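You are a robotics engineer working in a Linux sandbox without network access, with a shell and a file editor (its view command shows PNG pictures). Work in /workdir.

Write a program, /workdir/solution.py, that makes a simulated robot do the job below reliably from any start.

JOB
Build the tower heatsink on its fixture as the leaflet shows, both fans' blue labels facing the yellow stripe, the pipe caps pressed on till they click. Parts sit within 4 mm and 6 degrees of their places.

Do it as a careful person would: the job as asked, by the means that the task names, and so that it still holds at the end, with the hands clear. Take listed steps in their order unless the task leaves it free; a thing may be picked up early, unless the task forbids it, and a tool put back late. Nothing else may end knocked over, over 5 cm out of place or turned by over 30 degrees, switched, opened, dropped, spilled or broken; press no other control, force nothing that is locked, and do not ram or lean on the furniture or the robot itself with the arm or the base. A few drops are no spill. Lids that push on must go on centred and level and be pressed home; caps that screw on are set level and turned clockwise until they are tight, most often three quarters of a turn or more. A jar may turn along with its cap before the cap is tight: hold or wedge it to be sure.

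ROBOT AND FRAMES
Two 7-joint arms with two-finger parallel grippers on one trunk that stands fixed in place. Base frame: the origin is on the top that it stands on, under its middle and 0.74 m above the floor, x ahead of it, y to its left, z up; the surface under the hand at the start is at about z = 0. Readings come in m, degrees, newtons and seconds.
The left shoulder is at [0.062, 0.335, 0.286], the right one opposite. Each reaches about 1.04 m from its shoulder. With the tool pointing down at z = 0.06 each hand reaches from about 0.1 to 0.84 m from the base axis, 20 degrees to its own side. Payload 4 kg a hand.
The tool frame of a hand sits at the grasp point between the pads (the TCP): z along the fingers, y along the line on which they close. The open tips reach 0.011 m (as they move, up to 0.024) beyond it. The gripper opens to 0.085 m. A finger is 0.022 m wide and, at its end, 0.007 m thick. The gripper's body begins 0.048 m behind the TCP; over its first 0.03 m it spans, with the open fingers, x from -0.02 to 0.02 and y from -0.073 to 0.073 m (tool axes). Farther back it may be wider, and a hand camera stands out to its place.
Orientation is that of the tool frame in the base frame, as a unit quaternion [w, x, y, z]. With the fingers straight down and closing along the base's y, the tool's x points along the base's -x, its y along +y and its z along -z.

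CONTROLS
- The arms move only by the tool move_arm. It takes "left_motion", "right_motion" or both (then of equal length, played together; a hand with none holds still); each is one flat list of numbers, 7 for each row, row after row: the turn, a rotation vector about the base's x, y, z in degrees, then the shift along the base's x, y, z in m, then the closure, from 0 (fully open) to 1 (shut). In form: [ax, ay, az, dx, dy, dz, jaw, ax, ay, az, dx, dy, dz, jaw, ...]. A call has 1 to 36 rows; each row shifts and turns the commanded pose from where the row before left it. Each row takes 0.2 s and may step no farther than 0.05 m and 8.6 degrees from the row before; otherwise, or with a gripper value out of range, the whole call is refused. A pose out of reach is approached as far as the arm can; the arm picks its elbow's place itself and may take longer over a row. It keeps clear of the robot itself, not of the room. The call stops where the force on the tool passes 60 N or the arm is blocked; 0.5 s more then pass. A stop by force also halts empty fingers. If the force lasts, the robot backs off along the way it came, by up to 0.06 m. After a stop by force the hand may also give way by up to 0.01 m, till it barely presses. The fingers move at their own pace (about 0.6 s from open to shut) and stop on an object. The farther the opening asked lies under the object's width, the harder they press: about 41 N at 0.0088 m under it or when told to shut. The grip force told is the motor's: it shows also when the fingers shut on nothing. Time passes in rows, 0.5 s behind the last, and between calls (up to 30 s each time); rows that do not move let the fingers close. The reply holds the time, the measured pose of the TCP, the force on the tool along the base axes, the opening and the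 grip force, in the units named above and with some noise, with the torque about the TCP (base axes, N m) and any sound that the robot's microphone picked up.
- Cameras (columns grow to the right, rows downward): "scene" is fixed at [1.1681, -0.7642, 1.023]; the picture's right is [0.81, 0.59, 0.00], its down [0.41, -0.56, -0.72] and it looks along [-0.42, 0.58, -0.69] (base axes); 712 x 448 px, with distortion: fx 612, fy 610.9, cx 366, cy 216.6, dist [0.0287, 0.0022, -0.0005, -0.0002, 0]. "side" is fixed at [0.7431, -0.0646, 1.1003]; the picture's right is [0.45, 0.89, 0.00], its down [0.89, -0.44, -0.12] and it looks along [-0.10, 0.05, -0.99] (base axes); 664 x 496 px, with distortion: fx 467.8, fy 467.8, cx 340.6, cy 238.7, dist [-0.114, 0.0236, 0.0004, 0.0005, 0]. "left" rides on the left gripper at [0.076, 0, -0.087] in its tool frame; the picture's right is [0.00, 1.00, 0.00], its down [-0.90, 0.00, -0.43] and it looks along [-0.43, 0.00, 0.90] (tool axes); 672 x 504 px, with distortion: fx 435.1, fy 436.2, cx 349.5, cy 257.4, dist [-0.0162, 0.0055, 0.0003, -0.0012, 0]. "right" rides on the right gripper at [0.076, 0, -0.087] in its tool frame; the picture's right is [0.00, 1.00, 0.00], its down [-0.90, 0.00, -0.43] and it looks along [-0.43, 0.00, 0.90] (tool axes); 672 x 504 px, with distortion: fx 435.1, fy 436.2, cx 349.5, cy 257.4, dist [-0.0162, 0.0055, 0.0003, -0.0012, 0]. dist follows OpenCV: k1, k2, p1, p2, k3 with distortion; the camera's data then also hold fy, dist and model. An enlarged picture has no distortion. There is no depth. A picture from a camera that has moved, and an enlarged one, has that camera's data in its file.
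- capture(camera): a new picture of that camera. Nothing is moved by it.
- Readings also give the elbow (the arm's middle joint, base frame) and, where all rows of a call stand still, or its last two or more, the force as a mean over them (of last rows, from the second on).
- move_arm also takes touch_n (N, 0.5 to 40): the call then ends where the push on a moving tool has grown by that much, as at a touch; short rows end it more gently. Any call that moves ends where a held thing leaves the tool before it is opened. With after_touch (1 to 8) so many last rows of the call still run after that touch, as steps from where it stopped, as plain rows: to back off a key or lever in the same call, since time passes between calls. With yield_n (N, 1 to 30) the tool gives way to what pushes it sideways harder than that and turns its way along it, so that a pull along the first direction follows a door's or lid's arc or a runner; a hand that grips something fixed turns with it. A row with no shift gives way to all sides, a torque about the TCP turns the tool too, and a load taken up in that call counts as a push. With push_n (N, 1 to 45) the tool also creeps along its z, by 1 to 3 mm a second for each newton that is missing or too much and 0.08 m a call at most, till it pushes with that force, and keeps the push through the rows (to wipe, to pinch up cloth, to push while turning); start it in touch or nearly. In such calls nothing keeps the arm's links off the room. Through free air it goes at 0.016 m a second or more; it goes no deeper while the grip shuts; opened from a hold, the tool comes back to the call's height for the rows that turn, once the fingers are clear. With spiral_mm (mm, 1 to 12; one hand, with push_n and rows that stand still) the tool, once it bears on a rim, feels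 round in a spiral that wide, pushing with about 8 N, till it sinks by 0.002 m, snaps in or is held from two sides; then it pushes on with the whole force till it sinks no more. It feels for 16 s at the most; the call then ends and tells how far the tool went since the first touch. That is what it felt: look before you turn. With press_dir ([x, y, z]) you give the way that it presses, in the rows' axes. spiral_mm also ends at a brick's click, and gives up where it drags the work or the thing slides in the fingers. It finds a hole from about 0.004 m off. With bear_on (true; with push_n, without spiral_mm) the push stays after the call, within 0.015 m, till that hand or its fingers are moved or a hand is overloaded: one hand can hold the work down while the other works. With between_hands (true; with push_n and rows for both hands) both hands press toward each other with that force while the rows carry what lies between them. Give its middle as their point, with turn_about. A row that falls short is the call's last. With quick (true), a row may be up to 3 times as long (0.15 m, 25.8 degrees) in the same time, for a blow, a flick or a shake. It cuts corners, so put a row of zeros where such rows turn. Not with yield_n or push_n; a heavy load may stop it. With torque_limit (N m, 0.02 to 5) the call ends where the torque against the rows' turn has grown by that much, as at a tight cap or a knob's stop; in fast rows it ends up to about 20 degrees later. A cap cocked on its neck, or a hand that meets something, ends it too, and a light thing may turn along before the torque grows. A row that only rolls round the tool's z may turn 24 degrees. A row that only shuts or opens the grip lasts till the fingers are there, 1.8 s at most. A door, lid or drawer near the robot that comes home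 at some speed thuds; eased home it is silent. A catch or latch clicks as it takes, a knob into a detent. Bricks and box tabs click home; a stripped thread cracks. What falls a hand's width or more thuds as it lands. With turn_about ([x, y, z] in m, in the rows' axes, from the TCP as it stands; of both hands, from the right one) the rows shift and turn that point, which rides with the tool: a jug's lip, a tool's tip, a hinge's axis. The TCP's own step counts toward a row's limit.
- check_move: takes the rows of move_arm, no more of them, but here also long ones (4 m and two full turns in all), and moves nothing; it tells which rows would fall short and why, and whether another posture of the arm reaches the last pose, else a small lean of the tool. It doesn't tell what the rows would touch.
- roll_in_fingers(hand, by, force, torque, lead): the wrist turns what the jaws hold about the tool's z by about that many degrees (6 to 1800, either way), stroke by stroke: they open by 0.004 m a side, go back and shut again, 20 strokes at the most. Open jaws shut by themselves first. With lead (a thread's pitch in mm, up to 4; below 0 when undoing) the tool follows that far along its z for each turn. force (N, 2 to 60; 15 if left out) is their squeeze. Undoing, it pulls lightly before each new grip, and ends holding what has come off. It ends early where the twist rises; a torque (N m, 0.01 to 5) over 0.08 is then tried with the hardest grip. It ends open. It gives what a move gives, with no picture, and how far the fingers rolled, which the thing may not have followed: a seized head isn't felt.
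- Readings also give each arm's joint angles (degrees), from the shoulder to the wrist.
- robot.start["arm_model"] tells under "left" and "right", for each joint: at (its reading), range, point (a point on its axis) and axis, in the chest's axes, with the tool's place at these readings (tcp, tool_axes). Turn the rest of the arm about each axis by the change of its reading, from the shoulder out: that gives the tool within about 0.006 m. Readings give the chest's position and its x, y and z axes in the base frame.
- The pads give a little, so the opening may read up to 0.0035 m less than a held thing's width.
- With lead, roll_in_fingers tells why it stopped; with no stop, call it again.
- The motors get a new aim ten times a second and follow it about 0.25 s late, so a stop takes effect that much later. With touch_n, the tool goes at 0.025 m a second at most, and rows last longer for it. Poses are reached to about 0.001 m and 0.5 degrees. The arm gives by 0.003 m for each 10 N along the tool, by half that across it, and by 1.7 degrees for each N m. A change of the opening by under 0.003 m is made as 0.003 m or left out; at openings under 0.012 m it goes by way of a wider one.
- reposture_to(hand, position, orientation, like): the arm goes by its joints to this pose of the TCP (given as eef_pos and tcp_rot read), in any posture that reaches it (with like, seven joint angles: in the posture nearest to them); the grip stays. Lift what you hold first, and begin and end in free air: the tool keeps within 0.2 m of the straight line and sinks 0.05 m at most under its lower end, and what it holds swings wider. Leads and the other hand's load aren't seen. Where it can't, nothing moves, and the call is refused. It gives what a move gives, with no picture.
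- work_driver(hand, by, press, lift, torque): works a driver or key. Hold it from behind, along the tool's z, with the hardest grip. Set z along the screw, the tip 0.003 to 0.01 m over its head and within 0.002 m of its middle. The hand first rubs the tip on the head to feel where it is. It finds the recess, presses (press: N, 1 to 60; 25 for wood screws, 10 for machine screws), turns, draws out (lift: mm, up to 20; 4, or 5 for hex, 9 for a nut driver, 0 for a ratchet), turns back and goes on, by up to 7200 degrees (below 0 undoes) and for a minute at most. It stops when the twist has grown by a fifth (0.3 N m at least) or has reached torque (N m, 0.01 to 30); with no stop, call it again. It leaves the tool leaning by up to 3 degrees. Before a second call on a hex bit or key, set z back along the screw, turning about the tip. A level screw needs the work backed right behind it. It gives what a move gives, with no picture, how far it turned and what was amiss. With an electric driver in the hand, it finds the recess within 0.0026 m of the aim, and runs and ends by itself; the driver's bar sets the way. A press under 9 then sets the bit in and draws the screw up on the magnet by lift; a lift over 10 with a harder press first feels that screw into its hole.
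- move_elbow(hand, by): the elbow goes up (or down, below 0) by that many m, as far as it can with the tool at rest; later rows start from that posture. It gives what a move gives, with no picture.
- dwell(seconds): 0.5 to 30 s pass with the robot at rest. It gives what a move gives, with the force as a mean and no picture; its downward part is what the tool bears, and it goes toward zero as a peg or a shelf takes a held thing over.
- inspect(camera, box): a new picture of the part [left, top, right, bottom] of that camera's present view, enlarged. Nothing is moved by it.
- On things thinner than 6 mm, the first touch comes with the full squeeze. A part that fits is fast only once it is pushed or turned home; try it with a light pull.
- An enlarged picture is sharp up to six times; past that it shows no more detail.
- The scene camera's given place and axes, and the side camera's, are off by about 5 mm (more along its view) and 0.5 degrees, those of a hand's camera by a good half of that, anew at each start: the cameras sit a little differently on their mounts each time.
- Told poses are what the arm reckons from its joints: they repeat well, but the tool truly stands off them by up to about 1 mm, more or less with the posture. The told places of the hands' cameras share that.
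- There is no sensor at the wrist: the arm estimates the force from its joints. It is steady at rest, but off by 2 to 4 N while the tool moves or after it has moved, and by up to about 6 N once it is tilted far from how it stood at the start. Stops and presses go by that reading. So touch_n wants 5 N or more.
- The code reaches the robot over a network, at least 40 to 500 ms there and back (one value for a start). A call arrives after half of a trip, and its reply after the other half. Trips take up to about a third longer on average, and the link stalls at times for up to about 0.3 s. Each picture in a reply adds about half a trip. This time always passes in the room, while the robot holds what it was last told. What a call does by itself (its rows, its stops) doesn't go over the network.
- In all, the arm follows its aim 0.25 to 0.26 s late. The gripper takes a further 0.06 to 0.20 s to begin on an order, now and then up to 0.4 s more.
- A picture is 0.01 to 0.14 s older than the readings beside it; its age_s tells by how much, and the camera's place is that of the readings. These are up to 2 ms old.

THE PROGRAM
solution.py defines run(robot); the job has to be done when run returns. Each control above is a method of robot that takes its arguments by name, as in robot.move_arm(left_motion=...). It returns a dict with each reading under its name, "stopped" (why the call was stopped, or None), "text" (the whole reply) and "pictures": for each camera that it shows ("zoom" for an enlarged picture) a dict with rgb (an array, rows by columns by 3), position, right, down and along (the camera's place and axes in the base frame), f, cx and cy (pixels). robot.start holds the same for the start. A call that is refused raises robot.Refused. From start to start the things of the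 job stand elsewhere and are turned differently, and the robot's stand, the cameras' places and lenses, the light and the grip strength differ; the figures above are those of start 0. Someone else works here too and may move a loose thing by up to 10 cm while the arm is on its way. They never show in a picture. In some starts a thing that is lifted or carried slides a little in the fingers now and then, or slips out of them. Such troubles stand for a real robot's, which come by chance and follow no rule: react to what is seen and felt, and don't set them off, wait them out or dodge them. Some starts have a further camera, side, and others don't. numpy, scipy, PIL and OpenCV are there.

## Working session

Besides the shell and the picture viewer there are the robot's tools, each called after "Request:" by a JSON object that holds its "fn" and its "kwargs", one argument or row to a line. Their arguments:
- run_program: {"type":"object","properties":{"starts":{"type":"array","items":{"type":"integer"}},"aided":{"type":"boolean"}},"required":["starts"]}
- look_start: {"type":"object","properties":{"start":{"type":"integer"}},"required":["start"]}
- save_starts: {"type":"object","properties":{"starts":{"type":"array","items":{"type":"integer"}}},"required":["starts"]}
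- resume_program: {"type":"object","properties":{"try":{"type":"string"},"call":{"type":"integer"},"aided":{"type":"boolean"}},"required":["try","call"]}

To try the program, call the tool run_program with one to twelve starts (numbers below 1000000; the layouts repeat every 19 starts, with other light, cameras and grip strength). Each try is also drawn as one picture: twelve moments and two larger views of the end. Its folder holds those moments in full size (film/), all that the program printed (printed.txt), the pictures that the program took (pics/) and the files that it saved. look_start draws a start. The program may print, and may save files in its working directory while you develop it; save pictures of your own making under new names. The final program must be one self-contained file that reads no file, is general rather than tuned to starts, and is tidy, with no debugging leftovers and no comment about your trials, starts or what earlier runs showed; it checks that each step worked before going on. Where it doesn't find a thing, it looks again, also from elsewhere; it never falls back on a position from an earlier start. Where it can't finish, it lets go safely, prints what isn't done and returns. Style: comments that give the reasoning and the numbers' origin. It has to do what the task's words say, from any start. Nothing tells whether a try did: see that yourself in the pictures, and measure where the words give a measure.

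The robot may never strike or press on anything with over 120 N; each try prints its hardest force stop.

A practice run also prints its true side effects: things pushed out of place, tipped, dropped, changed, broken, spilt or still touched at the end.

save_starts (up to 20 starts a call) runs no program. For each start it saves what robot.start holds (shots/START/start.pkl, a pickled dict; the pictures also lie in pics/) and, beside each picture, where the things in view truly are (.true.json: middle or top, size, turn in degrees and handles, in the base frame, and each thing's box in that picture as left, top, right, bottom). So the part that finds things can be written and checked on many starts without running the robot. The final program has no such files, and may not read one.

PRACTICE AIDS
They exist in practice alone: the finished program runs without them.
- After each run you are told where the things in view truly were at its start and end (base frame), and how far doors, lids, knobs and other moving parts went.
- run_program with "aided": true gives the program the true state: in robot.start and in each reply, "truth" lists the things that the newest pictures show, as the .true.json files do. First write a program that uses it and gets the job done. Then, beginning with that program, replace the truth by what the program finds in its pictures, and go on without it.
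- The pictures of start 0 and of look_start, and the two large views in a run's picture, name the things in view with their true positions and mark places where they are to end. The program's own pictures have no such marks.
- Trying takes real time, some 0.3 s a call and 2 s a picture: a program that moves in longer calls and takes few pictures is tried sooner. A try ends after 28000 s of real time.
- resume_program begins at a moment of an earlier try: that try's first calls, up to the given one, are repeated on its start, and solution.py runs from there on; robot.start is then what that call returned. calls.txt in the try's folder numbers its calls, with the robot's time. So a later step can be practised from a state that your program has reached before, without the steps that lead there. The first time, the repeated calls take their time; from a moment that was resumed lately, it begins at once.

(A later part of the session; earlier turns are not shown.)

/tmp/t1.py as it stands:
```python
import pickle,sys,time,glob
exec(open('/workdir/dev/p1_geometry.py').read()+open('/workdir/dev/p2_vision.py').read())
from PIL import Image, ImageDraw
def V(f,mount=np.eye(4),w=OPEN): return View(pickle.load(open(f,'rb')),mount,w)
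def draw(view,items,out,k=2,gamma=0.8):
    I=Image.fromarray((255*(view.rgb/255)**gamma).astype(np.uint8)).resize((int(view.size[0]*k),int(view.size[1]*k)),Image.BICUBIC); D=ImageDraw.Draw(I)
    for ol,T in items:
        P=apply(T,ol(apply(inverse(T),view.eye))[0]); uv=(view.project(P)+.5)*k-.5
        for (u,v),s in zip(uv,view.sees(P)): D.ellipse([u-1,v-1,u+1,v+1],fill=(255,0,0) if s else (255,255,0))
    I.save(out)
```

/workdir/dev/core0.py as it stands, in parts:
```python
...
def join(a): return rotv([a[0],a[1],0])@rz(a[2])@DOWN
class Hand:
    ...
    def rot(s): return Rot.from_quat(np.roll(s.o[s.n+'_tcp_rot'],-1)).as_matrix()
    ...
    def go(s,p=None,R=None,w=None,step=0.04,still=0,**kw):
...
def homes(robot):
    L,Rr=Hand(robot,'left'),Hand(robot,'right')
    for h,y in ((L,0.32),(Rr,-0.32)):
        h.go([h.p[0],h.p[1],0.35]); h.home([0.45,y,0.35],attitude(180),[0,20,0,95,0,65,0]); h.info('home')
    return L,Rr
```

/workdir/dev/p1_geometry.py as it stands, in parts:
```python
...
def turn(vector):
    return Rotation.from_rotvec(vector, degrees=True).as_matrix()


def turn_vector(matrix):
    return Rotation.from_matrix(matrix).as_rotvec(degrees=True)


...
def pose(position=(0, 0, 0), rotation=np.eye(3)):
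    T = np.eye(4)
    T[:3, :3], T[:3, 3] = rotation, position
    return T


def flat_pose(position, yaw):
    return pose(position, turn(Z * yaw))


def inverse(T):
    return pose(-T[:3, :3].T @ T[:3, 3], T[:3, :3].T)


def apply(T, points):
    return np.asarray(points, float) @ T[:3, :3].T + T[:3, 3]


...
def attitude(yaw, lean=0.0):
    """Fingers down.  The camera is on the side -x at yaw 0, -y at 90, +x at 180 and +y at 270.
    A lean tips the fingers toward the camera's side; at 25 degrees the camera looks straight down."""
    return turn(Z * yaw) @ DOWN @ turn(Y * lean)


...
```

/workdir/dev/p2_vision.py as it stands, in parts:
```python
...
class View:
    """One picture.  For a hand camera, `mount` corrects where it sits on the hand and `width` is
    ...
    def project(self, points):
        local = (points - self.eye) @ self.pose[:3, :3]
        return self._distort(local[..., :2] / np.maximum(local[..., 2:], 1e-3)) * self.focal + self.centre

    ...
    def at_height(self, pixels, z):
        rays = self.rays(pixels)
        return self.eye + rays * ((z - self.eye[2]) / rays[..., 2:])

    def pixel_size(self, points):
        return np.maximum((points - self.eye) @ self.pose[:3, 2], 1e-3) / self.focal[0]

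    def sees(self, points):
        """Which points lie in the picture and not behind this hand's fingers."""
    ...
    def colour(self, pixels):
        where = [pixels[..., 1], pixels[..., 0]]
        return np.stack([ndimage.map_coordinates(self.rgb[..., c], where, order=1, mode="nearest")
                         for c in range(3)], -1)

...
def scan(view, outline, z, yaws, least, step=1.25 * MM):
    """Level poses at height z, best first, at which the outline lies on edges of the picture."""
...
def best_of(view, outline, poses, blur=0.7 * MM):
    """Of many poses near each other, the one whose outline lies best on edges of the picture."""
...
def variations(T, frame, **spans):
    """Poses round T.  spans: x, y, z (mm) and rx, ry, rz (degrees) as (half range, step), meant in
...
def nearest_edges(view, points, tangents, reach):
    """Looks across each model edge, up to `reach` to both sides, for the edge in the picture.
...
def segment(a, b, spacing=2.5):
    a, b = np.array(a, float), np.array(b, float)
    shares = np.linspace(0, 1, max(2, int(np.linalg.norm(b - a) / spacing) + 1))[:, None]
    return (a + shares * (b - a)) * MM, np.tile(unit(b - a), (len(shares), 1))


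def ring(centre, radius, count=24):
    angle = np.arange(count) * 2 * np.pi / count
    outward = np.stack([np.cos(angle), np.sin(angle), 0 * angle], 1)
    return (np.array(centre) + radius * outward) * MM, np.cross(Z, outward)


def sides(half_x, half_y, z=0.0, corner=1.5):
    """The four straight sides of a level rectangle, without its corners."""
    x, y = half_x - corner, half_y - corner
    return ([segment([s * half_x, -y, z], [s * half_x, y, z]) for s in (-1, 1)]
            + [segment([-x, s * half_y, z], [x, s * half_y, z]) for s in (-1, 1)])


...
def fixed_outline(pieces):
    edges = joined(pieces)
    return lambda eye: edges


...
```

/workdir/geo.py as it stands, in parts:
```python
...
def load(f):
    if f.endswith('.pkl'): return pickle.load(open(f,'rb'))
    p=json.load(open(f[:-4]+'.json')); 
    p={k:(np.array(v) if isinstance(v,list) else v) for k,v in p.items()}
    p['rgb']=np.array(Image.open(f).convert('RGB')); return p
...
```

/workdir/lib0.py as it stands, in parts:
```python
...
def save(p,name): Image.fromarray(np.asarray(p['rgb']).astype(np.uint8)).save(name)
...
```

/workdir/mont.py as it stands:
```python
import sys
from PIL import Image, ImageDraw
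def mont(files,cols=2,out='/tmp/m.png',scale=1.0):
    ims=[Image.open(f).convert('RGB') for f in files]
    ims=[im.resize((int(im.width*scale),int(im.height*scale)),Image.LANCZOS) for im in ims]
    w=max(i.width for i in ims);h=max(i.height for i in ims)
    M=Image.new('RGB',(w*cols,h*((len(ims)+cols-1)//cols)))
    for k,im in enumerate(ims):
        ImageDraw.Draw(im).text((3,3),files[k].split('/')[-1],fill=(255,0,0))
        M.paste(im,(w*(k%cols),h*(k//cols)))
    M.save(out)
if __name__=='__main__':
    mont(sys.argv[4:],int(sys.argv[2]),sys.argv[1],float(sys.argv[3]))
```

View /tmp/m.png

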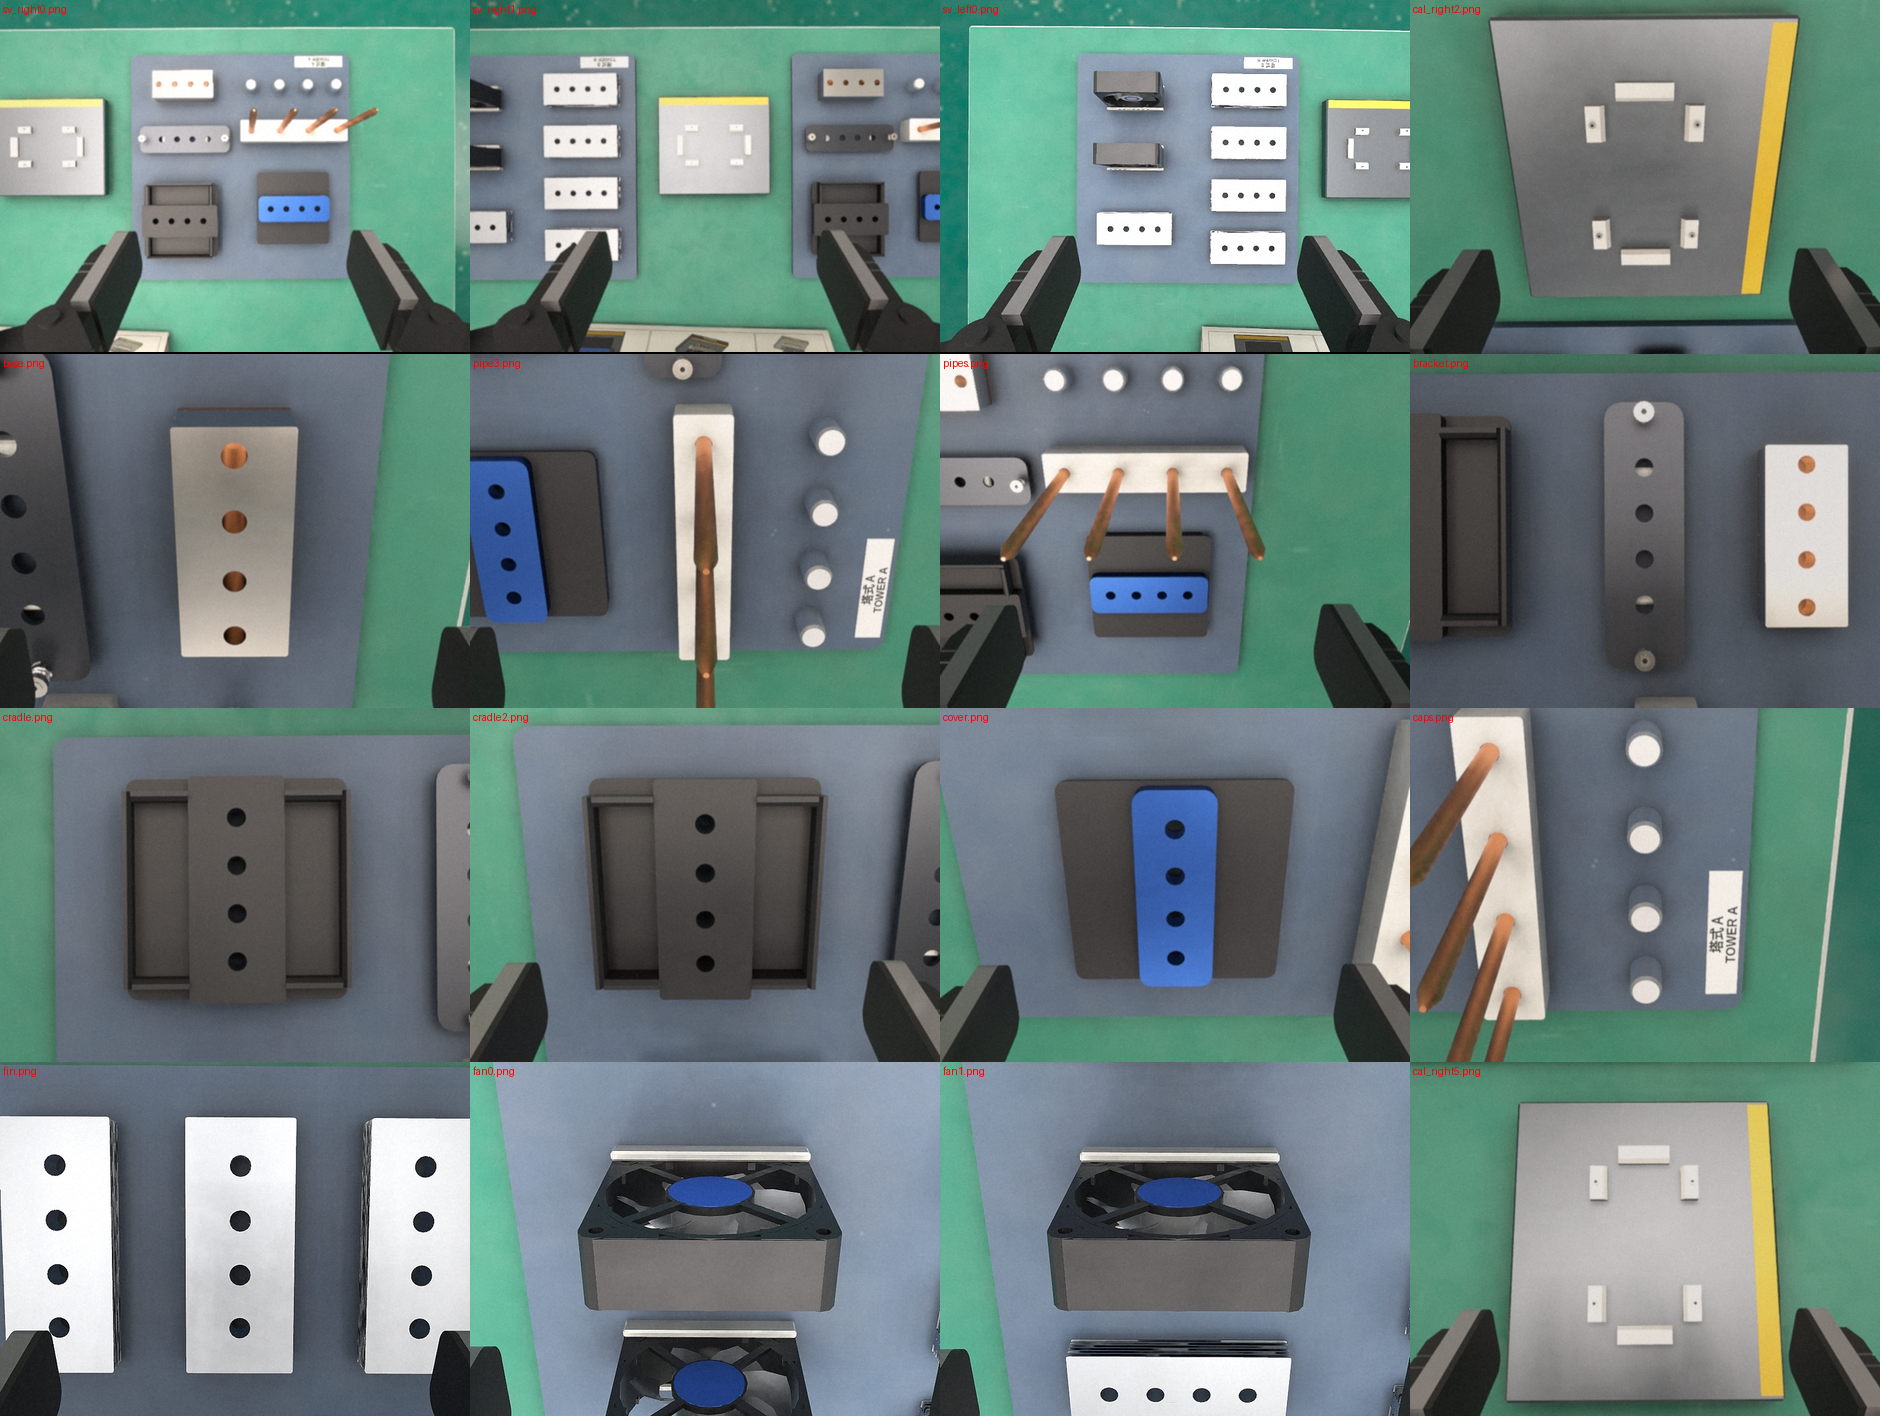

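View /workdir/start0/pics/000_scene.png

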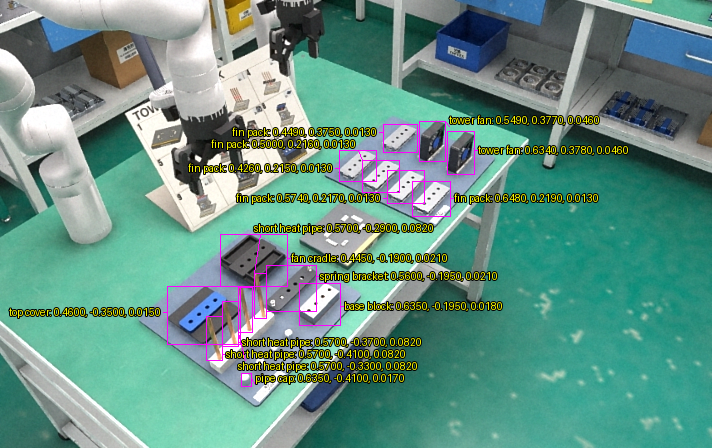

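```bash
cd /workdir; cat > /tmp/t2.py <<'E'
exec(open('/tmp/t1.py').read())
for s in range(19):
    st=pickle.load(open(f'/workdir/shots/{s}/start.pkl','rb'))
    o=[]
    for h in ('left','right'):
        v=View(st['pictures'][h]); R=Rotation.from_quat(np.roll(st[h+'_tcp_rot'],-1)).as_matrix()
        o+= [np.round((v.eye-st[h+'_eef_pos'])@R*1e3,1), np.round(turn_vector(R.T@v.tool[:3,:3]),2)]
    print(s,*o, st['pictures']['left']['f'],st['pictures']['left']['rgb'].shape)
print(st.keys()); print(st['text'][:3000])
E
python3 /tmp/t2.py
```

```text
0 [ 74.3  -0.2 -87.7] [ 0.01 -0.01 -0.06] [ 75.5  -0.4 -87.5] [0.06 0.01 0.  ] 435.1 (504, 672, 3)
1 [ 76.3  -1.5 -87.7] [0.13 0.07 0.07] [ 76.4  -0.6 -87.4] [0.09 0.16 0.13] 435.1 (504, 672, 3)
2 [ 77.2   1.5 -87.6] [0.03 0.04 0.08] [ 76.4   0.7 -87.4] [0.07 0.07 0.1 ] 435.1 (504, 672, 3)
3 [ 77.5  -1.4 -87.8] [-0.02  0.03 -0.01] [ 77.1  -0.1 -87.3] [ 0.05  0.1  -0.01] 435.1 (504, 672, 3)
4 [ 76.6   2.  -87.7] [-0.04  0.1  -0.05] [ 75.9   0.9 -87.4] [-0.05  0.07 -0.07] 435.1 (504, 672, 3)
5 [ 76.   -2.2 -87.7] [-0.06 -0.01  0.05] [ 76.5  -0.5 -87.4] [-0.01  0.06  0.02] 435.1 (504, 672, 3)
6 [ 77.3  -0.9 -87.4] [-0.04  0.01  0.1 ] [ 77.1  -0.1 -87.5] [-0.03 -0.04  0.08] 435.1 (504, 672, 3)
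7 [ 75.9  -1.8 -87.9] [-0.03  0.02 -0.05] [ 76.7  -0.8 -87.6] [-0.04  0.05 -0.01] 435.1 (504, 672, 3)
8 [ 75.4   1.6 -87.8] [-0.04  0.1  -0.05] [ 75.9   0.8 -87.4] [ 0.03  0.1  -0.04] 435.1 (504, 672, 3)
9 [ 75.3   1.6 -87.9] [0.04 0.08 0.01] [ 75.8   0.3 -87.3] [-0.02 -0.02  0.01] 435.1 (504, 672, 3)
10 [ 74.8  -0.4 -87.3] [-0.06  0.08  0.01] [ 75.6  -0.7 -87.6] [-0.02  0.13 -0.06] 435.1 (504, 672, 3)
11 [ 75.2   1.5 -87.6] [0.05 0.06 0.07] [ 75.6  -0.1 -87.4] [0.08 0.05 0.07] 435.1 (504, 672, 3)
12 [ 77.5  -1.3 -87.8] [0.05 0.02 0.04] [ 77.4  -0.1 -87.8] [ 0.06 -0.   -0.06] 435.1 (504, 672, 3)
13 [ 76.4   1.4 -87.5] [ 0.01 -0.06 -0.  ] [ 75.8   0.4 -87.4] [-0.02 -0.09 -0.04] 435.1 (504, 672, 3)
14 [ 77.    1.3 -87.6] [ 0.   -0.01  0.08] [ 76.2   0.8 -87.3] [0.   0.01 0.06] 435.1 (504, 672, 3)
15 [ 75.1  -0.4 -87.6] [-0.01  0.03 -0.02] [ 76.2  -0.8 -87.3] [ 0.02  0.03 -0.04] 435.1 (504, 672, 3)
16 [ 74.4  -0.4 -87.8] [0.03 0.12 0.06] [ 75.7  -0.5 -87.6] [-0.01  0.18  0.07] 435.1 (504, 672, 3)
17 [ 77.2   1.4 -87.8] [ 0.04  0.03 -0.05] [ 76.3   0.7 -87.7] [-0.06 -0.06 -0.03] 435.1 (504, 672, 3)
18 [ 74.7  -0.4 -87.7] [-0.04  0.11  0.12] [ 75.7  -0.8 -87.5] [-0.07  0.06  0.04] 435.1 (504, 672, 3)
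dict_keys(['stopped', 'text', 'time', 'left_eef_pos', 'left_tcp_rot', 'left_force', 'left_moment', 'left_gripper_width', 'left_finger_force', 'left_joint angles', 'left_elbow', 'right_eef_pos', 'right_tcp_rot', 'right_force', 'right_moment', 'right_gripper_width', 'right_finger_force', 'right_joint angles', 'right_elbow', 'chest position', 'chest axes', 'pictures', 'arm_model'])
time: 0.0
left_eef_pos: [0.5404, 0.0556, 0.294]
left_tcp_rot: [0.0, -0.001, 1.0, 0.0]
left_force: [0.0, 0.0, 0.0]
left_moment: [0.0, 0.0, 0.0]
left_gripper_width: 0.0851
left_finger_force: 0.1
left_joint angles: [18.9, 36.8, -22.6, 59.6, 13.3, 86.0, 141.7]
left_elbow: [0.2981, 0.2549, 0.624]
right_eef_pos: [0.4473, -0.3821, 0.3056]
right_tcp_rot: [0.0, 0.0, 1.0, 0.0]
right_force: [0.0, 0.0, 0.0]
right_moment: [0.0, 0.0, 0.0]
right_gripper_width: 0.0851
right_finger_force: 0.1
right_joint angles: [41.1, 18.9, 66.6, 94.7, -17.8, 78.1, -151.9]
right_elbow: [0.173, -0.2431, 0.6821]
chest position: [-0.0, -0.0, 0.2857]
chest axes: [[1.0, 0.0004, 0.0], [-0.0004, 1.0, 0.0], [0.0, 0.0, 1.0]]
```

```bash
cd /workdir; cp solution.py dev/gather1.py; cat dev/p1_geometry.py dev/p2_vision.py dev/core0.py > solution.py; cat >> solution.py <<'E'
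def run(robot):
    L,R=homes(robot)
    for h,s in ((L,1),(R,-1)):
        for p,yaw,lean in [([0.45,s*0.32,0.35],180,0),([0.6,s*0.32,0.25],180,0),([0.45,s*0.1,0.3],180,0),([0.45,s*0.1,0.3],90,0),([0.45,s*0.1,0.3],270,0),([0.45,s*0.1,0.3],270,30),([0.45,s*0.32,0.35],180,0)]:
            h.go(p,attitude(yaw,lean),still=2)
            v=View(robot.capture(camera=h.n)['pictures'][h.n]); Rr=v.tool[:3,:3]
            print(h.n,p,yaw,lean,np.round((v.eye-h.pos)@Rr*1e3,1),np.round((v.tool[:3,3]-h.pos)*1e3,1),np.round(turn_vector(Rr@h.rot.T),2))
E
```

```text
(no output)
```

Request:
{"fn": "run_program", "kwargs": {
  "starts": [3]
}}

```text
start 3: the program ran to its end; ended at 60 s after 32 calls; force stops 0; side effects: none; picture: runs/010_start3/film.png
truly, at the start (base frame, m): base block middle [0.635, -0.195, 0.018], turned 90.0 degrees; spring bracket middle [0.56, -0.195, 0.021], turned 90.0 degrees; fan cradle middle [0.445, -0.19, 0.021], turned 90.0 degrees; tower fan middle [0.62, 0.35, 0.046], turned 90.0 degrees; tower fan middle [0.535, 0.35, 0.046], turned 90.0 degrees; fin pack middle [0.631, 0.19, 0.013], turned 90.0 degrees; fin pack middle [0.557, 0.19, 0.013], turned 90.0 degrees; fin pack middle [0.483, 0.19, 0.013], turned 90.0 degrees; fin pack middle [0.409, 0.19, 0.013], turned 90.0 degrees; fin pack middle [0.435, 0.35, 0.013], turned 90.0 degrees; top cover middle [0.46, -0.35, 0.015], turned 90.0 degrees; short heat pipe middle [0.57, -0.41, 0.082], turned 90.0 degrees; short heat pipe middle [0.57, -0.37, 0.082], turned 90.0 degrees; short heat pipe middle [0.57, -0.33, 0.082], turned 90.0 degrees; short heat pipe middle [0.57, -0.29, 0.082], turned 90.0 degrees; pipe cap middle [0.635, -0.41, 0.017], turned 90.0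 degrees
truly, at the end (base frame, m): base block middle [0.635, -0.195, 0.018], turned 90.0 degrees; spring bracket middle [0.56, -0.195, 0.021], turned 90.0 degrees; fan cradle middle [0.445, -0.19, 0.021], turned 90.0 degrees; tower fan middle [0.62, 0.35, 0.046], turned 90.0 degrees; tower fan middle [0.535, 0.35, 0.046], turned 90.0 degrees; fin pack middle [0.631, 0.19, 0.013], turned 90.0 degrees; fin pack middle [0.557, 0.19, 0.013], turned 90.0 degrees; fin pack middle [0.483, 0.19, 0.013], turned 90.0 degrees; fin pack middle [0.409, 0.19, 0.013], turned 90.0 degrees; fin pack middle [0.435, 0.35, 0.013], turned 90.0 degrees; top cover middle [0.46, -0.35, 0.015], turned 90.0 degrees; short heat pipe middle [0.57, -0.41, 0.082], turned 90.0 degrees; short heat pipe middle [0.57, -0.37, 0.082], turned 90.0 degrees; short heat pipe middle [0.57, -0.33, 0.082], turned 90.0 degrees; short heat pipe middle [0.57, -0.29, 0.082], turned 90.0 degrees; pipe cap middle [0.635, -0.41, 0.017], turned 90.0 degrees
home t 9.0 p [0.45, 0.32, 0.3498] dcmd [0. 0. 0.] [0. 0. 0.] F [-1.7, -1.2, -3.4] M [0.18, -0.31, 0.07] w 0.0852 0.1 q [3.8, 10.8, 2.9, 86.5, -0.4, 82.9, -0.6] []
home t 18.8 p [0.4501, -0.3202, 0.3498] dcmd [0. 0. 0.] [0. 0. 0.] F [2.4, -0.5, 0.9] M [0.11, 0.34, 0.21] w 0.0852 0.1 q [1.6, 10.7, 0.2, 86.5, 0.2, 82.7, -1.5] []
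left [0.45, 0.32, 0.35] 180 0 [ 75.2   1.3 -87.7] [-0.8 -1.3  0.7] [0.05 0.07 0.03]
left [0.6, 0.32, 0.25] 180 0 [ 75.3   1.5 -87.8] [-0.7 -1.5  0.8] [0.05 0.07 0.03]
left [0.45, 0.1, 0.3] 180 0 [ 75.5   1.4 -87.7] [-0.4 -1.4  0.7] [0.06 0.06 0.01]
left [0.45, 0.1, 0.3] 90 0 [ 77.5   1.1 -87.7] [-1.1 -1.5  0.7] [0.04 0.   0.06]
left [0.45, 0.1, 0.3] 270 0 [ 75.   -1.1 -87.6] [-1.1 -1.   0.6] [-0.07  0.03  0.07]
left [0.45, 0.1, 0.3] 270 30 [ 75.8  -1.2 -88. ] [-1.2 -0.7  0.8] [-0.06  0.04  0.08]
left [0.45, 0.32, 0.35] 180 0 [ 75.2   1.8 -88. ] [-0.8 -1.8  1. ] [ 0.06 -0.01  0.04]
right [0.45, -0.32, 0.35] 180 0 [ 75.6   0.3 -87.5] [-0.4 -0.3  0.5] [-0.04  0.03  0.11]
right [0.6, -0.32, 0.25] 180 0 [ 75.5   0.3 -87.4] [-0.5 -0.3  0.4] [ 0.05 -0.02  0.01]
right [0.45, -0.1, 0.3] 180 0 [ 75.6   0.2 -87.4] [-0.4 -0.2  0.4] [ 0.06  0.05 -0.01]
right [0.45, -0.1, 0.3] 90 0 [ 76.4   0.7 -87.5] [-0.7 -0.4  0.5] [-0.04 -0.02  0.09]
right [0.45, -0.1, 0.3] 270 0 [ 76.2  -0.8 -87.3] [-0.8  0.2  0.3] [-0.03  0.05  0.12]
right [0.45, -0.1, 0.3] 270 30 [ 76.4  -0.8 -87.3] [-0.8  0.3  0.4] [-0.14  0.04  0.05]
right [0.45, -0.32, 0.35] 180 0 [ 75.4   0.3 -87.5] [-0.6 -0.3  0.5] [-0.04  0.05  0.01]
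```

```bash
cd /workdir; cat > dev/p3_fixture.py <<'E'


# ------------------------------------------------------------------ the fixture

FIXTURE_TOP = 0.018
FIXTURE = fixed_outline(sides(69.3, 79.3) + [segment([57.3, -75, 0], [57.3, 75, 0])] * 2)
STRIPE = segment([63, -70, 0], [63, 70, 0], 10)[0]
SOCKETS = np.array([[x * 25.35, y * 31.57, 7.0] for x in (-1, 1) for y in (-1, 1)]) * MM


def find_fixture(view):
    """The fixture's pose to a few mm: the middle of its top, x toward the yellow stripe."""
    for guess in scan(view, FIXTURE, FIXTURE_TOP, np.arange(0, 180, 2), 0.2)[:5]:
        for T in (guess, guess @ flat_pose([0, 0, 0], 180)):
            r, g, b = np.median(view.colour(view.project(apply(T, STRIPE))), 0)
            if b < 0.7 * min(r, g) and r > 0.8 * g:
                return Fit([view], FIXTURE, T, [5, 5, 0, 0, 0, 3], reaches=(4.0, 2.0)).pose
    return None


def find_sockets(view, guess):
    """The dark hex sockets of the four locator screws, as pixels; None unless all four are clear."""
    radius = 0.85 * MM / view.pixel_size(guess[:3, 3])
    grey = view.rgb.mean(-1)
    darkness = ndimage.gaussian_filter(ndimage.grey_closing(grey, size=int(3 * radius) | 1) - grey, radius / 2)
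    poses = variations(guess, guess, x=(9, 0.5), y=(9, 0.5), z=(6, 3), rz=(2, 0.5))
    points = SOCKETS @ poses[:, :3, :3].transpose(0, 2, 1) + poses[:, None, :3, 3]
    pixels = view.project(points)
    found = ndimage.map_coordinates(darkness, [pixels[..., 1], pixels[..., 0]], order=1)
    best = np.argmax(np.log(found + 1).sum(1))
    if found[best].min() < 8 or not view.sees(points[best]).all():
        return None
    centres = []
    for centre in pixels[best]:
        for _ in range(4):
            near = np.round(centre) + np.mgrid[-12:13, -12:13].reshape(2, -1).T
            level, away = view.colour(near).mean(-1), np.linalg.norm(near - centre, axis=1) / radius
            dark, light = level[away < 1.7].min(), np.median(level[(away > 1.7) & (away < 2.3)])
            weight = np.maximum(0.3 * dark + 0.7 * light - level, 0) * (away < 1.7) + 1e-9
            centre = weight @ near / weight.sum()
        centres.append(centre)
    return np.array(centres)


def calibrate(sightings, guess):
    """Where the camera truly sits on the hand, from the sockets as seen in several postures.
    Gives that correction, the fixture's pose as this arm reckons it, and the misfit in mm."""
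    def unknowns(v):
        return pose(v[:3] * MM, turn(v[3:6])), guess @ flat_pose(v[6:9] * MM, v[9])

    def misfit(v):
        mount, fixture = unknowns(v)
        points, errors = apply(fixture, SOCKETS), []
        for view, pixels in sightings:
            view.pose = view.told @ mount
            errors.append((view.project(points) - pixels) * view.pixel_size(points)[:, None] / MM)
        return np.ravel(errors)

    # Sockets are seen to 0.15 mm; the mount is good to 3 mm and 0.4 degrees, the height to 1 mm.
    spread = np.array([3, 3, 3, 0.4, 0.4, 0.4, 20, 20, 1, 5])
    v = optimize.least_squares(lambda v: np.concatenate([misfit(v) / 0.15, v / spread]), np.zeros(10), loss="soft_l1", f_scale=2).x
    return (*unknowns(v), np.sqrt(np.mean(misfit(v) ** 2)))
E
cat > /tmp/t1.py <<'E'
import pickle,sys,time,glob,os
exec(''.join(open(f).read() for f in sorted(glob.glob('/workdir/dev/p[1-4]_*.py'))))
from PIL import Image, ImageDraw
np.set_printoptions(suppress=True,precision=2,linewidth=160)
def V(f,mount=np.eye(4),w=OPEN): return View(pickle.load(open(f,'rb')),mount,w)
def draw(view,items,out=None,k=2,gamma=0.8):
    I=Image.fromarray((255*(view.rgb/255)**gamma).astype(np.uint8)).resize((int(view.size[0]*k),int(view.size[1]*k)),Image.BICUBIC); D=ImageDraw.Draw(I)
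    for ol,T in items:
        P=apply(T,ol(apply(inverse(T),view.eye))[0]); uv=(view.project(P)+.5)*k-.5
        for (u,v),s in zip(uv,view.sees(P)): D.ellipse([u-1,v-1,u+1,v+1],fill=(255,0,0) if s else (255,255,0))
    if out: I.save(out)
    return I
def sheet(ims,cols,out):
    w=max(i.size[0] for i in ims); h=max(i.size[1] for i in ims); S=Image.new('RGB',(w*cols,h*((len(ims)+cols-1)//cols)))
    for n,i in enumerate(ims): S.paste(i,(n%cols*w,n//cols*h))
    S.save(out)
def P6(T): return np.concatenate([T[:3,3]*1e3,turn_vector(T[:3,:3])])
STARTS=[16,1,3,8,12,15]
E
cat > /tmp/t3.py <<'E'
exec(open('/tmp/t1.py').read())
M={}
for s in STARTS:
    d=f'/workdir/runs/009_start{s}/'
    for h in ('right','left'):
        t=time.time(); F=find_fixture(V(d+f'sv_{h}1.pkl')); t1=time.time()-t
        S=[]
        for i in range(6):
            v=V(d+f'cal_{h}{i}.pkl'); px=find_sockets(v,F)
            if px is None: print('miss',i)
            else: S.append((v,px))
        m,fx,e=calibrate(S,F); M[s,h]=(m,fx)
        print(s,h,P6(F)[[0,1,5]],P6(m),P6(fx)[[0,1,2,5]],round(e,3),round(t1,1),round(time.time()-t,1))
pickle.dump(M,open('/tmp/mounts.pkl','wb'))
E
python3 /tmp/t3.py
```

```text
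16 right [501.42 -50.97   0.17] [0.45 0.76 2.97 0.19 0.06 0.21] [500.21 -50.45  17.5    0.11] 0.081 0.5 0.9
16 left [501.68 -52.47   0.31] [ 0.63 -0.34  4.33 -0.09 -0.32 -0.01] [501.53 -50.37  18.15   0.06] 0.069 0.5 0.9
1 right [503.8  -49.92  -0.14] [-0.47  2.51  1.14 -0.22  0.11  0.09] [499.65 -49.93  18.23  -0.01] 0.086 0.5 0.9
1 left [501.01 -51.04  -0.27] [ 2.9   0.37  0.69 -0.07 -0.3  -0.3 ] [499.56 -51.76  17.86   0.11] 0.082 0.5 0.9
3 right [547.11   1.91   0.13] [ 0.17 -0.48 -3.13  0.19  0.01  0.17] [548.98  -0.16  17.73   0.08] 0.09 0.6 0.9
3 left [548.78  -2.46  -0.  ] [-1.74 -1.89  4.84 -0.02 -0.   -0.02] [548.73  -1.1   18.35  -0.02] 0.116 0.6 0.9
8 right [498.52 -48.54  -0.09] [ 4.18 -3.36  1.9  -0.19 -0.34  0.06] [500.26 -50.31  18.02  -0.07] 0.128 0.5 0.9
8 left [504.26 -45.88   0.1 ] [ 2.35  1.48  1.63 -0.05  0.08  0.04] [501.21 -49.36  17.94   0.16] 0.155 0.5 0.9
12 right [556.7    0.99   0.22] [ 0.36  3.93  2.16 -0.22  0.18  0.3 ] [549.4   -0.69  17.81  -0.11] 0.08 0.5 0.9
12 left [550.26  -2.16   0.03] [-0.5   1.36 -2.81  0.03 -0.12 -0.13] [548.69  -1.38  18.67   0.13] 0.119 0.6 0.9
15 right [500.17 -48.7   -0.09] [ 0.31 -1.59 -0.65  0.1  -0.03  0.03] [501.23 -50.61  17.58   0.01] 0.12 0.6 0.9
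15 left [499.23 -52.9    0.18] [-1.18 -2.07 -5.19  0.08 -0.07  0.1 ] [502.09 -51.3   18.56   0.  ] 0.193 0.6 0.9
```

```bash
cd /workdir; cat > /tmp/t4.py <<'E'
exec(open('/tmp/t1.py').read())
M=pickle.load(open('/tmp/mounts.pkl','rb'))
def holes(r): return [ring([0,y,0],r) for y in (-33,-11,11,33)]
K={'base':('base block',0,'right',lambda:sides(19,42)+holes(4.3),30),
 'bracket':('spring bracket',0,'right',lambda:sides(19,64,corner=10)+holes(4.3),18),
 'cradle':('fan cradle',0,'right',lambda:sides(22,52)+holes(4.3),36),
 'cradle2':('fan cradle',0,'right',lambda:sides(22,52)+holes(4.3),36),
 'cover':('top cover',0,'right',lambda:sides(18,50,corner=8)+holes(4.3),24),
 'fin':('fin pack',1,'left',lambda:sides(22,52)+holes(4.3),20),
 'fan0':('tower fan',0,'left',lambda:sides(12.5,36),86),'fan1':('tower fan',1,'left',lambda:sides(12.5,36),86)}
ims=[]
for k,(name,idx,h,mk,z) in K.items():
    for s in STARTS:
        d=f'/workdir/runs/009_start{s}/'; T=[t for t in pickle.load(open(d+'truth.pkl','rb')) if t['name']==name][idx]
        v=V(d+k+'.pkl',M[s,h][0]); pcs=mk(); ol=fixed_outline(pcs)
        G=flat_pose([*T['centre'][:2],z*MM],T['yaw']-90)
        g=best_of(v,ol,variations(G,G,x=(4,1),y=(4,1),rz=(3,1)))
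        f=Fit([v],ol,g,[5,5,0,0,0,5]); f2=Fit([v],ol,g,[5,5,5,0,0,5])
        offs=[]
        for p,t in pcs:
            px,n,c=nearest_edges(v,apply(f.pose,p),t@f.pose[:3,:3].T,1.2*MM); c&=v.sees(apply(f.pose,p))
            q=apply(inverse(f.pose),v.at_height(px,z*MM))*1e3
            if len(p)==24 and np.ptp(p[:,0])<.01 and np.ptp(p[:,0])>0.001: offs.append(np.median(np.linalg.norm(q[c,:2]-p.mean(0)[:2]*1e3,axis=1)))
            else: offs.append(np.median(q[c,0 if abs(t[0,1])>.5 else 1]) if c.any() else np.nan)
        print(k,s,P6(inverse(G)@f.pose)[[0,1,5]],'z',P6(inverse(G)@f2.pose)[2].round(1),round(f.support,2),round(f.shown,2),np.array(offs))
        if s==3: ims.append(draw(v,[(ol,f.pose)],k=1))
sheet(ims,3,'/tmp/m.png')
E
python3 /tmp/t4.py
```

```text
base 16 [ 0.05 -0.55  0.21] z 0.8 0.7 1.0 [-19.06  19.18 -42.38  41.99   4.01   4.02   4.08   4.11]
base 1 [-0.09 -0.5   0.06] z 1.7 0.47 1.0 [-19.34  19.01 -42.58  42.34   4.01   4.06   4.09   4.1 ]
base 3 [-0.99  0.1   0.04] z 1.5 0.49 1.0 [-19.01  19.36 -42.68  42.02   3.91   3.96   4.03   4.08]
base 8 [ 0.52 -0.66 -0.18] z 1.1 0.76 1.0 [-19.05  19.15 -42.38  42.24   4.07   4.09   4.11   4.13]
base 12 [-0.67 -0.99  0.11] z 1.4 0.66 1.0 [-19.12  19.21 -42.72  42.01   3.99   4.02   4.08   4.1 ]
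base 15 [ 1.38 -0.97  0.07] z 0.9 0.7 1.0 [-19.09  19.11 -42.45  41.99   4.     4.02   4.08   4.11]
bracket 16 [ 0.3  -0.16  0.05] z 0.4 0.96 1.0 [-19.01  19.   -64.01  64.06   4.44   4.4    4.39   4.37]
bracket 1 [ 0.01 -0.81  0.01] z 0.9 0.97 1.0 [-19.06  19.06 -64.07  64.05   4.42   4.37   4.36   4.36]
bracket 3 [-1.09 -0.27  0.08] z 0.9 0.9 1.0 [-19.07  19.05 -63.81  64.2    4.39   4.35   4.3    4.33]
bracket 8 [-0.41 -0.15 -0.04] z 0.6 0.96 1.0 [-19.02  19.02 -64.02  63.95   4.43   4.42   4.41   4.37]
bracket 12 [-0.6  -0.87 -0.13] z 0.4 0.91 1.0 [-19.01  19.   -64.27  64.03   4.45   4.4    4.38   4.38]
bracket 15 [ 1.04 -0.74  0.03] z 0.2 0.95 1.0 [-19.01  19.   -63.98  64.01   4.4    4.39   4.37   4.39]
cradle 16 [ 0.72 -0.07  0.03] z -1.5 0.9 1.0 [-21.88  21.87 -51.66  51.86   4.35   4.36   4.36   4.36]
cradle 1 [-0.29 -0.95  0.1 ] z -1.9 0.84 1.0 [-21.81  21.96 -51.75  51.67   4.33   4.32   4.33   4.33]
cradle 3 [-1.4  -0.2   0.14] z -1.9 0.88 1.0 [-21.92  21.87 -51.64  51.77   4.28   4.27   4.26   4.27]
cradle 8 [ 0.04 -0.45 -0.12] z -1.9 0.74 1.0 [-21.96  21.7  -51.78  51.69   4.38   4.39   4.4    4.38]
cradle 12 [-0.76 -0.75 -0.15] z -2.0 0.83 1.0 [-21.84  21.87 -51.67  51.69   4.32   4.33   4.33   4.32]
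cradle 15 [ 1.07 -0.56  0.07] z -2.9 0.74 1.0 [-21.82  21.76 -51.57  51.54   4.32   4.33   4.34   4.32]
cradle2 16 [ 0.1  -0.08  0.03] z -2.4 0.62 1.0 [-21.7   21.79 -51.15  52.     4.29   4.33   4.33   4.31]
cradle2 1 [-0.11  0.3  -0.09] z -1.9 0.71 1.0 [-21.73  21.76 -51.43  51.96   4.29   4.3    4.32   4.31]
cradle2 3 [-0.9   0.88 -0.07] z -1.9 0.73 1.0 [-21.92  21.71 -51.72  52.07   4.23   4.26   4.23   4.21]
cradle2 8 [ 0.35  0.87 -0.01] z -2.0 0.68 1.0 [-21.75  21.74 -51.59  52.     4.36   4.37   4.34   4.34]
cradle2 12 [-0.5  -0.17 -0.14] z -1.9 0.79 1.0 [-21.79  21.8  -51.53  52.     4.31   4.32   4.32   4.33]
cradle2 15 [1.2  0.2  0.13] z -2.6 0.57 1.0 [-21.71  21.7  -51.3   52.01   4.28   4.31   4.33   4.3 ]
cover 16 [ 0.31 -0.67  0.18] z 0.8 0.99 1.0 [-18.11  18.12 -50.04  50.23   4.35   4.37   4.4    4.4 ]
cover 1 [-0.01 -0.59 -0.01] z 1.5 0.88 1.0 [-18.14  18.14 -50.46  50.37   4.38   4.37   4.39   4.39]
cover 3 [-0.89 -0.38  0.11] z 1.8 0.9 1.0 [-18.25  18.2  -50.42  50.43   4.27   4.3    4.31   4.32]
cover 8 [-0.01 -0.56 -0.03] z 1.5 0.87 1.0 [-18.18  18.1  -50.41  50.38   4.42   4.42   4.43   4.42]
cover 12 [-0.73 -0.91 -0.09] z 1.5 0.91 1.0 [-18.17  18.16 -50.36  50.44   4.38   4.37   4.37   4.39]
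cover 15 [ 1.28 -1.17 -0.01] z 0.9 0.96 1.0 [-18.08  18.09 -50.16  50.27   4.35   4.37   4.38   4.37]
fin 16 [ 1.41 -0.11 -0.05] z 1.7 0.67 1.0 [-22.22  22.17 -52.39  52.44   4.21   4.21   4.22   4.2 ]
fin 1 [-0.17 -1.99  0.87] z 2.1 0.5 1.0 [-22.32  22.19 -52.39  52.49   4.13   4.14   4.13   4.13]
fin 3 [-1.4  -0.93 -0.05] z 1.2 0.84 1.0 [-22.15  22.12 -52.27  52.34   4.23   4.25   4.27   4.28]
fin 8 [1.77 0.99 0.1 ] z 2.3 0.53 1.0 [-22.29  22.28 -52.61  52.47   4.15   4.2    4.2    4.16]
fin 12 [-1.33 -0.92 -0.14] z 2.7 0.5 1.0 [-22.4   22.23 -52.64  52.64   4.17   4.2    4.19   4.2 ]
fin 15 [ 2.26 -0.76  0.84] z 2.5 0.54 1.0 [-22.25  22.32 -52.51  52.66   4.21   4.26   4.22   4.22]
fan0 16 [1.19 2.34 0.11] z 0.5 0.69 1.0 [-12.52  12.5     nan  36.  ]
fan0 1 [-0.26 -1.14  0.55] z 0.5 0.78 1.0 [-12.53  12.21 -36.02  36.22]
fan0 3 [-2.1   0.08  0.01] z 0.8 0.78 1.0 [-12.53  12.03 -36.01  36.41]
fan0 8 [0.72 2.55 0.39] z 0.9 0.7 1.0 [-12.53  12.51 -36.    36.45]
fan0 12 [-2.22  0.05  0.03] z 1.7 0.62 1.0 [-12.5   12.3  -36.    36.72]
fan0 15 [ 2.16 -2.72  0.47] z -2.7 0.7 1.0 [-12.52  12.61 -36.71  36.  ]
fan1 16 [1.08 0.96 0.1 ] z -2.8 0.74 1.0 [-12.52  12.04 -36.    36.31]
fan1 1 [-1.04 -0.41  0.5 ] z 0.4 0.78 1.0 [-12.51  12.48 -35.99  36.25]
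fan1 3 [-1.69  1.75 -0.  ] z 0.5 0.73 1.0 [-12.51  12.49    nan  36.  ]
fan1 8 [0.77 2.25 0.35] z 1.1 0.72 1.0 [-12.52  12.3  -36.    36.54]
fan1 12 [-1.91 -0.18  0.11] z 1.3 0.72 1.0 [-12.52  12.57 -36.01  36.63]
fan1 15 [ 2.44 -0.16  0.47] z -2.9 0.76 1.0 [-12.53  12.3  -36.01  36.51]
```

```bash
cd /workdir; python3 - <<'E'
s=open('/tmp/t4.py').read()
s=s.replace("v=V(d+k+'.pkl',M[s,h][0]);","v=V(d+k+'.pkl',M[s,h][0]); v.rgb=255*(v.rgb/255)**2.2*(2 if 'cra' in k else 1); ")
s=s.replace("f2=Fit([v],ol,g,[5,5,5,0,0,5])","f2=Fit([v],ol,g,[5,5,5,0,0,5]); f3=Fit([v],fixed_outline(holes(4.3)),f.pose,[5,5,5,0,0,5])")
s=s.replace("round(f.support,2)","P6(inverse(G)@f3.pose)[2].round(1),round(f.support,2)").replace("in STARTS","in STARTS[:4]")
open('/tmp/t5.py','w').write(s)
E
python3 /tmp/t5.py | grep -v fan
```

```text
base 16 [ 0.09 -0.57  0.18] z 0.7 -0.8 0.76 1.0 [-19.08  19.13 -42.33  41.99   4.05   4.08   4.1    4.15]
base 1 [-0.21 -0.54  0.22] z 1.6 0.2 0.62 1.0 [-19.19  19.12 -42.49  42.37   4.08   4.11   4.11   4.13]
base 3 [-0.77  0.01 -0.08] z 1.1 -0.4 0.72 1.0 [-19.17  19.09 -42.51  42.04   4.05   4.07   4.09   4.11]
base 8 [ 0.54 -0.69 -0.18] z 1.1 -0.3 0.78 1.0 [-19.07  19.13 -42.37  42.25   4.08   4.09   4.11   4.1 ]
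bracket 16 [ 0.3  -0.09  0.07] z 0.5 1.3 0.89 1.0 [-19.01  19.   -63.86  63.98   4.42   4.39   4.41   4.38]
bracket 1 [ 0.   -0.75  0.02] z 0.8 1.5 0.96 1.0 [-19.04  19.05 -64.12  63.98   4.41   4.4    4.41   4.39]
bracket 3 [-1.09 -0.14  0.12] z 0.9 1.6 0.82 1.0 [-19.04  19.02 -64.09  64.04   4.38   4.41   4.39   4.37]
bracket 8 [-0.41 -0.17 -0.06] z 0.5 1.3 0.86 1.0 [-19.01  19.01 -64.14  63.95   4.44   4.44   4.42   4.38]
cradle 16 [ 0.74 -0.07  0.01] z -1.5 -0.4 0.89 1.0 [-21.87  21.83 -51.69  51.87   4.38   4.39   4.41   4.4 ]
cradle 1 [-0.28 -0.94  0.19] z -1.8 -0.7 0.77 1.0 [-21.81  21.94 -51.73  51.68   4.39   4.38   4.39   4.37]
cradle 3 [-1.4  -0.12  0.09] z -1.8 -0.2 0.86 1.0 [-21.85  21.85 -51.64  51.73   4.38   4.41   4.38   4.38]
cradle 8 [ 0.05 -0.45 -0.13] z -1.9 -0.6 0.71 1.0 [-21.97  21.68 -51.78  51.69   4.4    4.39   4.4    4.38]
cradle2 16 [ 0.07 -0.08  0.01] z -2.1 -1.5 0.63 1.0 [-21.66  21.82 -51.16  52.     4.34   4.37   4.36   4.36]
cradle2 1 [-0.09  0.31 -0.11] z -1.5 -1.1 0.7 1.0 [-21.76  21.74 -51.48  51.95   4.34   4.36   4.39   4.35]
cradle2 3 [-0.89  0.91  0.02] z -1.8 -0.9 0.74 1.0 [-21.9   21.7  -51.82  52.05   4.39   4.39   4.35   4.33]
cradle2 8 [0.33 0.87 0.02] z -2.0 -1.1 0.68 1.0 [-21.72  21.77 -51.59  52.     4.37   4.38   4.37   4.35]
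cover 16 [ 0.31 -0.49  0.14] z 0.5 1.2 1.0 1.0 [-18.05  18.05 -50.17  50.02   4.43   4.43   4.45   4.44]
cover 1 [-0.01 -0.6  -0.03] z 1.2 2.0 0.84 1.0 [-18.06  18.07 -50.4   50.33   4.46   4.45   4.46   4.45]
cover 3 [-0.91 -0.44  0.15] z 1.2 1.7 0.91 1.0 [-18.11  18.11 -50.24  50.38   4.44   4.44   4.43   4.41]
cover 8 [-0.06 -0.55 -0.11] z 1.2 2.2 0.85 1.0 [-18.07  18.09 -50.38  50.32   4.44   4.47   4.47   4.47]
fin 16 [ 1.4  -0.12  0.07] z 1.4 1.1 0.83 1.0 [-22.16  22.15 -52.35  52.4    4.27   4.28   4.27   4.29]
fin 1 [-0.2  -1.9   0.67] z 1.5 1.0 0.75 1.0 [-22.19  22.13 -52.41  52.33   4.27   4.25   4.27   4.27]
fin 3 [-1.41 -0.94 -0.03] z 1.1 0.8 0.85 1.0 [-22.12  22.11 -52.26  52.33   4.25   4.27   4.28   4.28]
fin 8 [1.77 1.03 0.5 ] z 2.0 1.6 0.67 1.0 [-22.23  22.22 -52.58  52.4    4.28   4.27   4.28   4.27]
```

```bash
cd /workdir; ls runs/003_start16 runs/004_start16 runs/005_start16 runs/007_start16 runs/008_start16 | tr '\n' ' '
```

```text
runs/003_start16: calls.txt film film.png l0.pkl l0.png l_fan.pkl l_fan.png l_fin.pkl l_fin.png leaf0.png leaf1.png leaf2.png leaf3.png pics printed.txt r0.pkl r0.png r1.pkl r1.png r2.pkl r2.png r3.pkl r3.png r4.pkl r4.png r_base.pkl r_base.png r_brk.pkl r_brk.png r_caps.pkl r_caps.png r_cov.pkl r_cov.png r_crad.pkl r_crad.png r_fix.pkl r_fix.png r_piptop.pkl r_piptop.png r_rack.pkl r_rack.png s_brk.pkl s_brk.png s_cov.pkl s_cov.png s_crad.pkl s_crad.png s_fan.pkl s_fan.png s_fin.pkl s_fin.png s_fix.pkl s_fix.png s_pipe.pkl s_pipe.png solution.py  runs/004_start16: calls.txt film film.png g2_front.pkl g2_front.png g2_side.pkl g2_side.png g3_0.8.pkl g3_0.8.png g3_0.pkl g3_0.png g3_1.pkl g3_1.png g_front.pkl g_front.png g_side.pkl g_side.png pics printed.txt solution.py  runs/005_start16: calls.txt film film.png g2_front.pkl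 g2_front.png g2_side.pkl g2_side.png g3_0.81.pkl g3_0.81.png g3_0.pkl g3_0.png g3_1.pkl g3_1.png g_front.pkl g_front.png g_side.pkl g_side.png pics printed.txt solution.py  runs/007_start16: base_held.pkl base_held.png base_set.pkl base_set.png calls.txt film film.png pics printed.txt s_base_set.pkl s_base_set.png solution.py  runs/008_start16: base_held.pkl base_held.png base_set.pkl base_set.png calls.txt film film.png l_pipe0.pkl l_pipe0.png l_pipe1.pkl l_pipe1.png pics printed.txt r_pipe0.pkl r_pipe0.png r_pipe1.pkl r_pipe1.png rfull0.pkl rfull0.png rfull1.pkl rfull1.png s_base_set.pkl s_base_set.png s_end.pkl s_end.png s_pipe0.pkl s_pipe0.png s_pipe1.pkl s_pipe1.png solution.py 
```

```bash
cd /workdir/runs/003_start16; python3 ../../mont.py /tmp/m.png 3 0.9 r_crad.png s_crad.png r_cov.png s_cov.png r_brk.png s_brk.png leaf1.png leaf2.png leaf3.png
```

```text
(no output)
```

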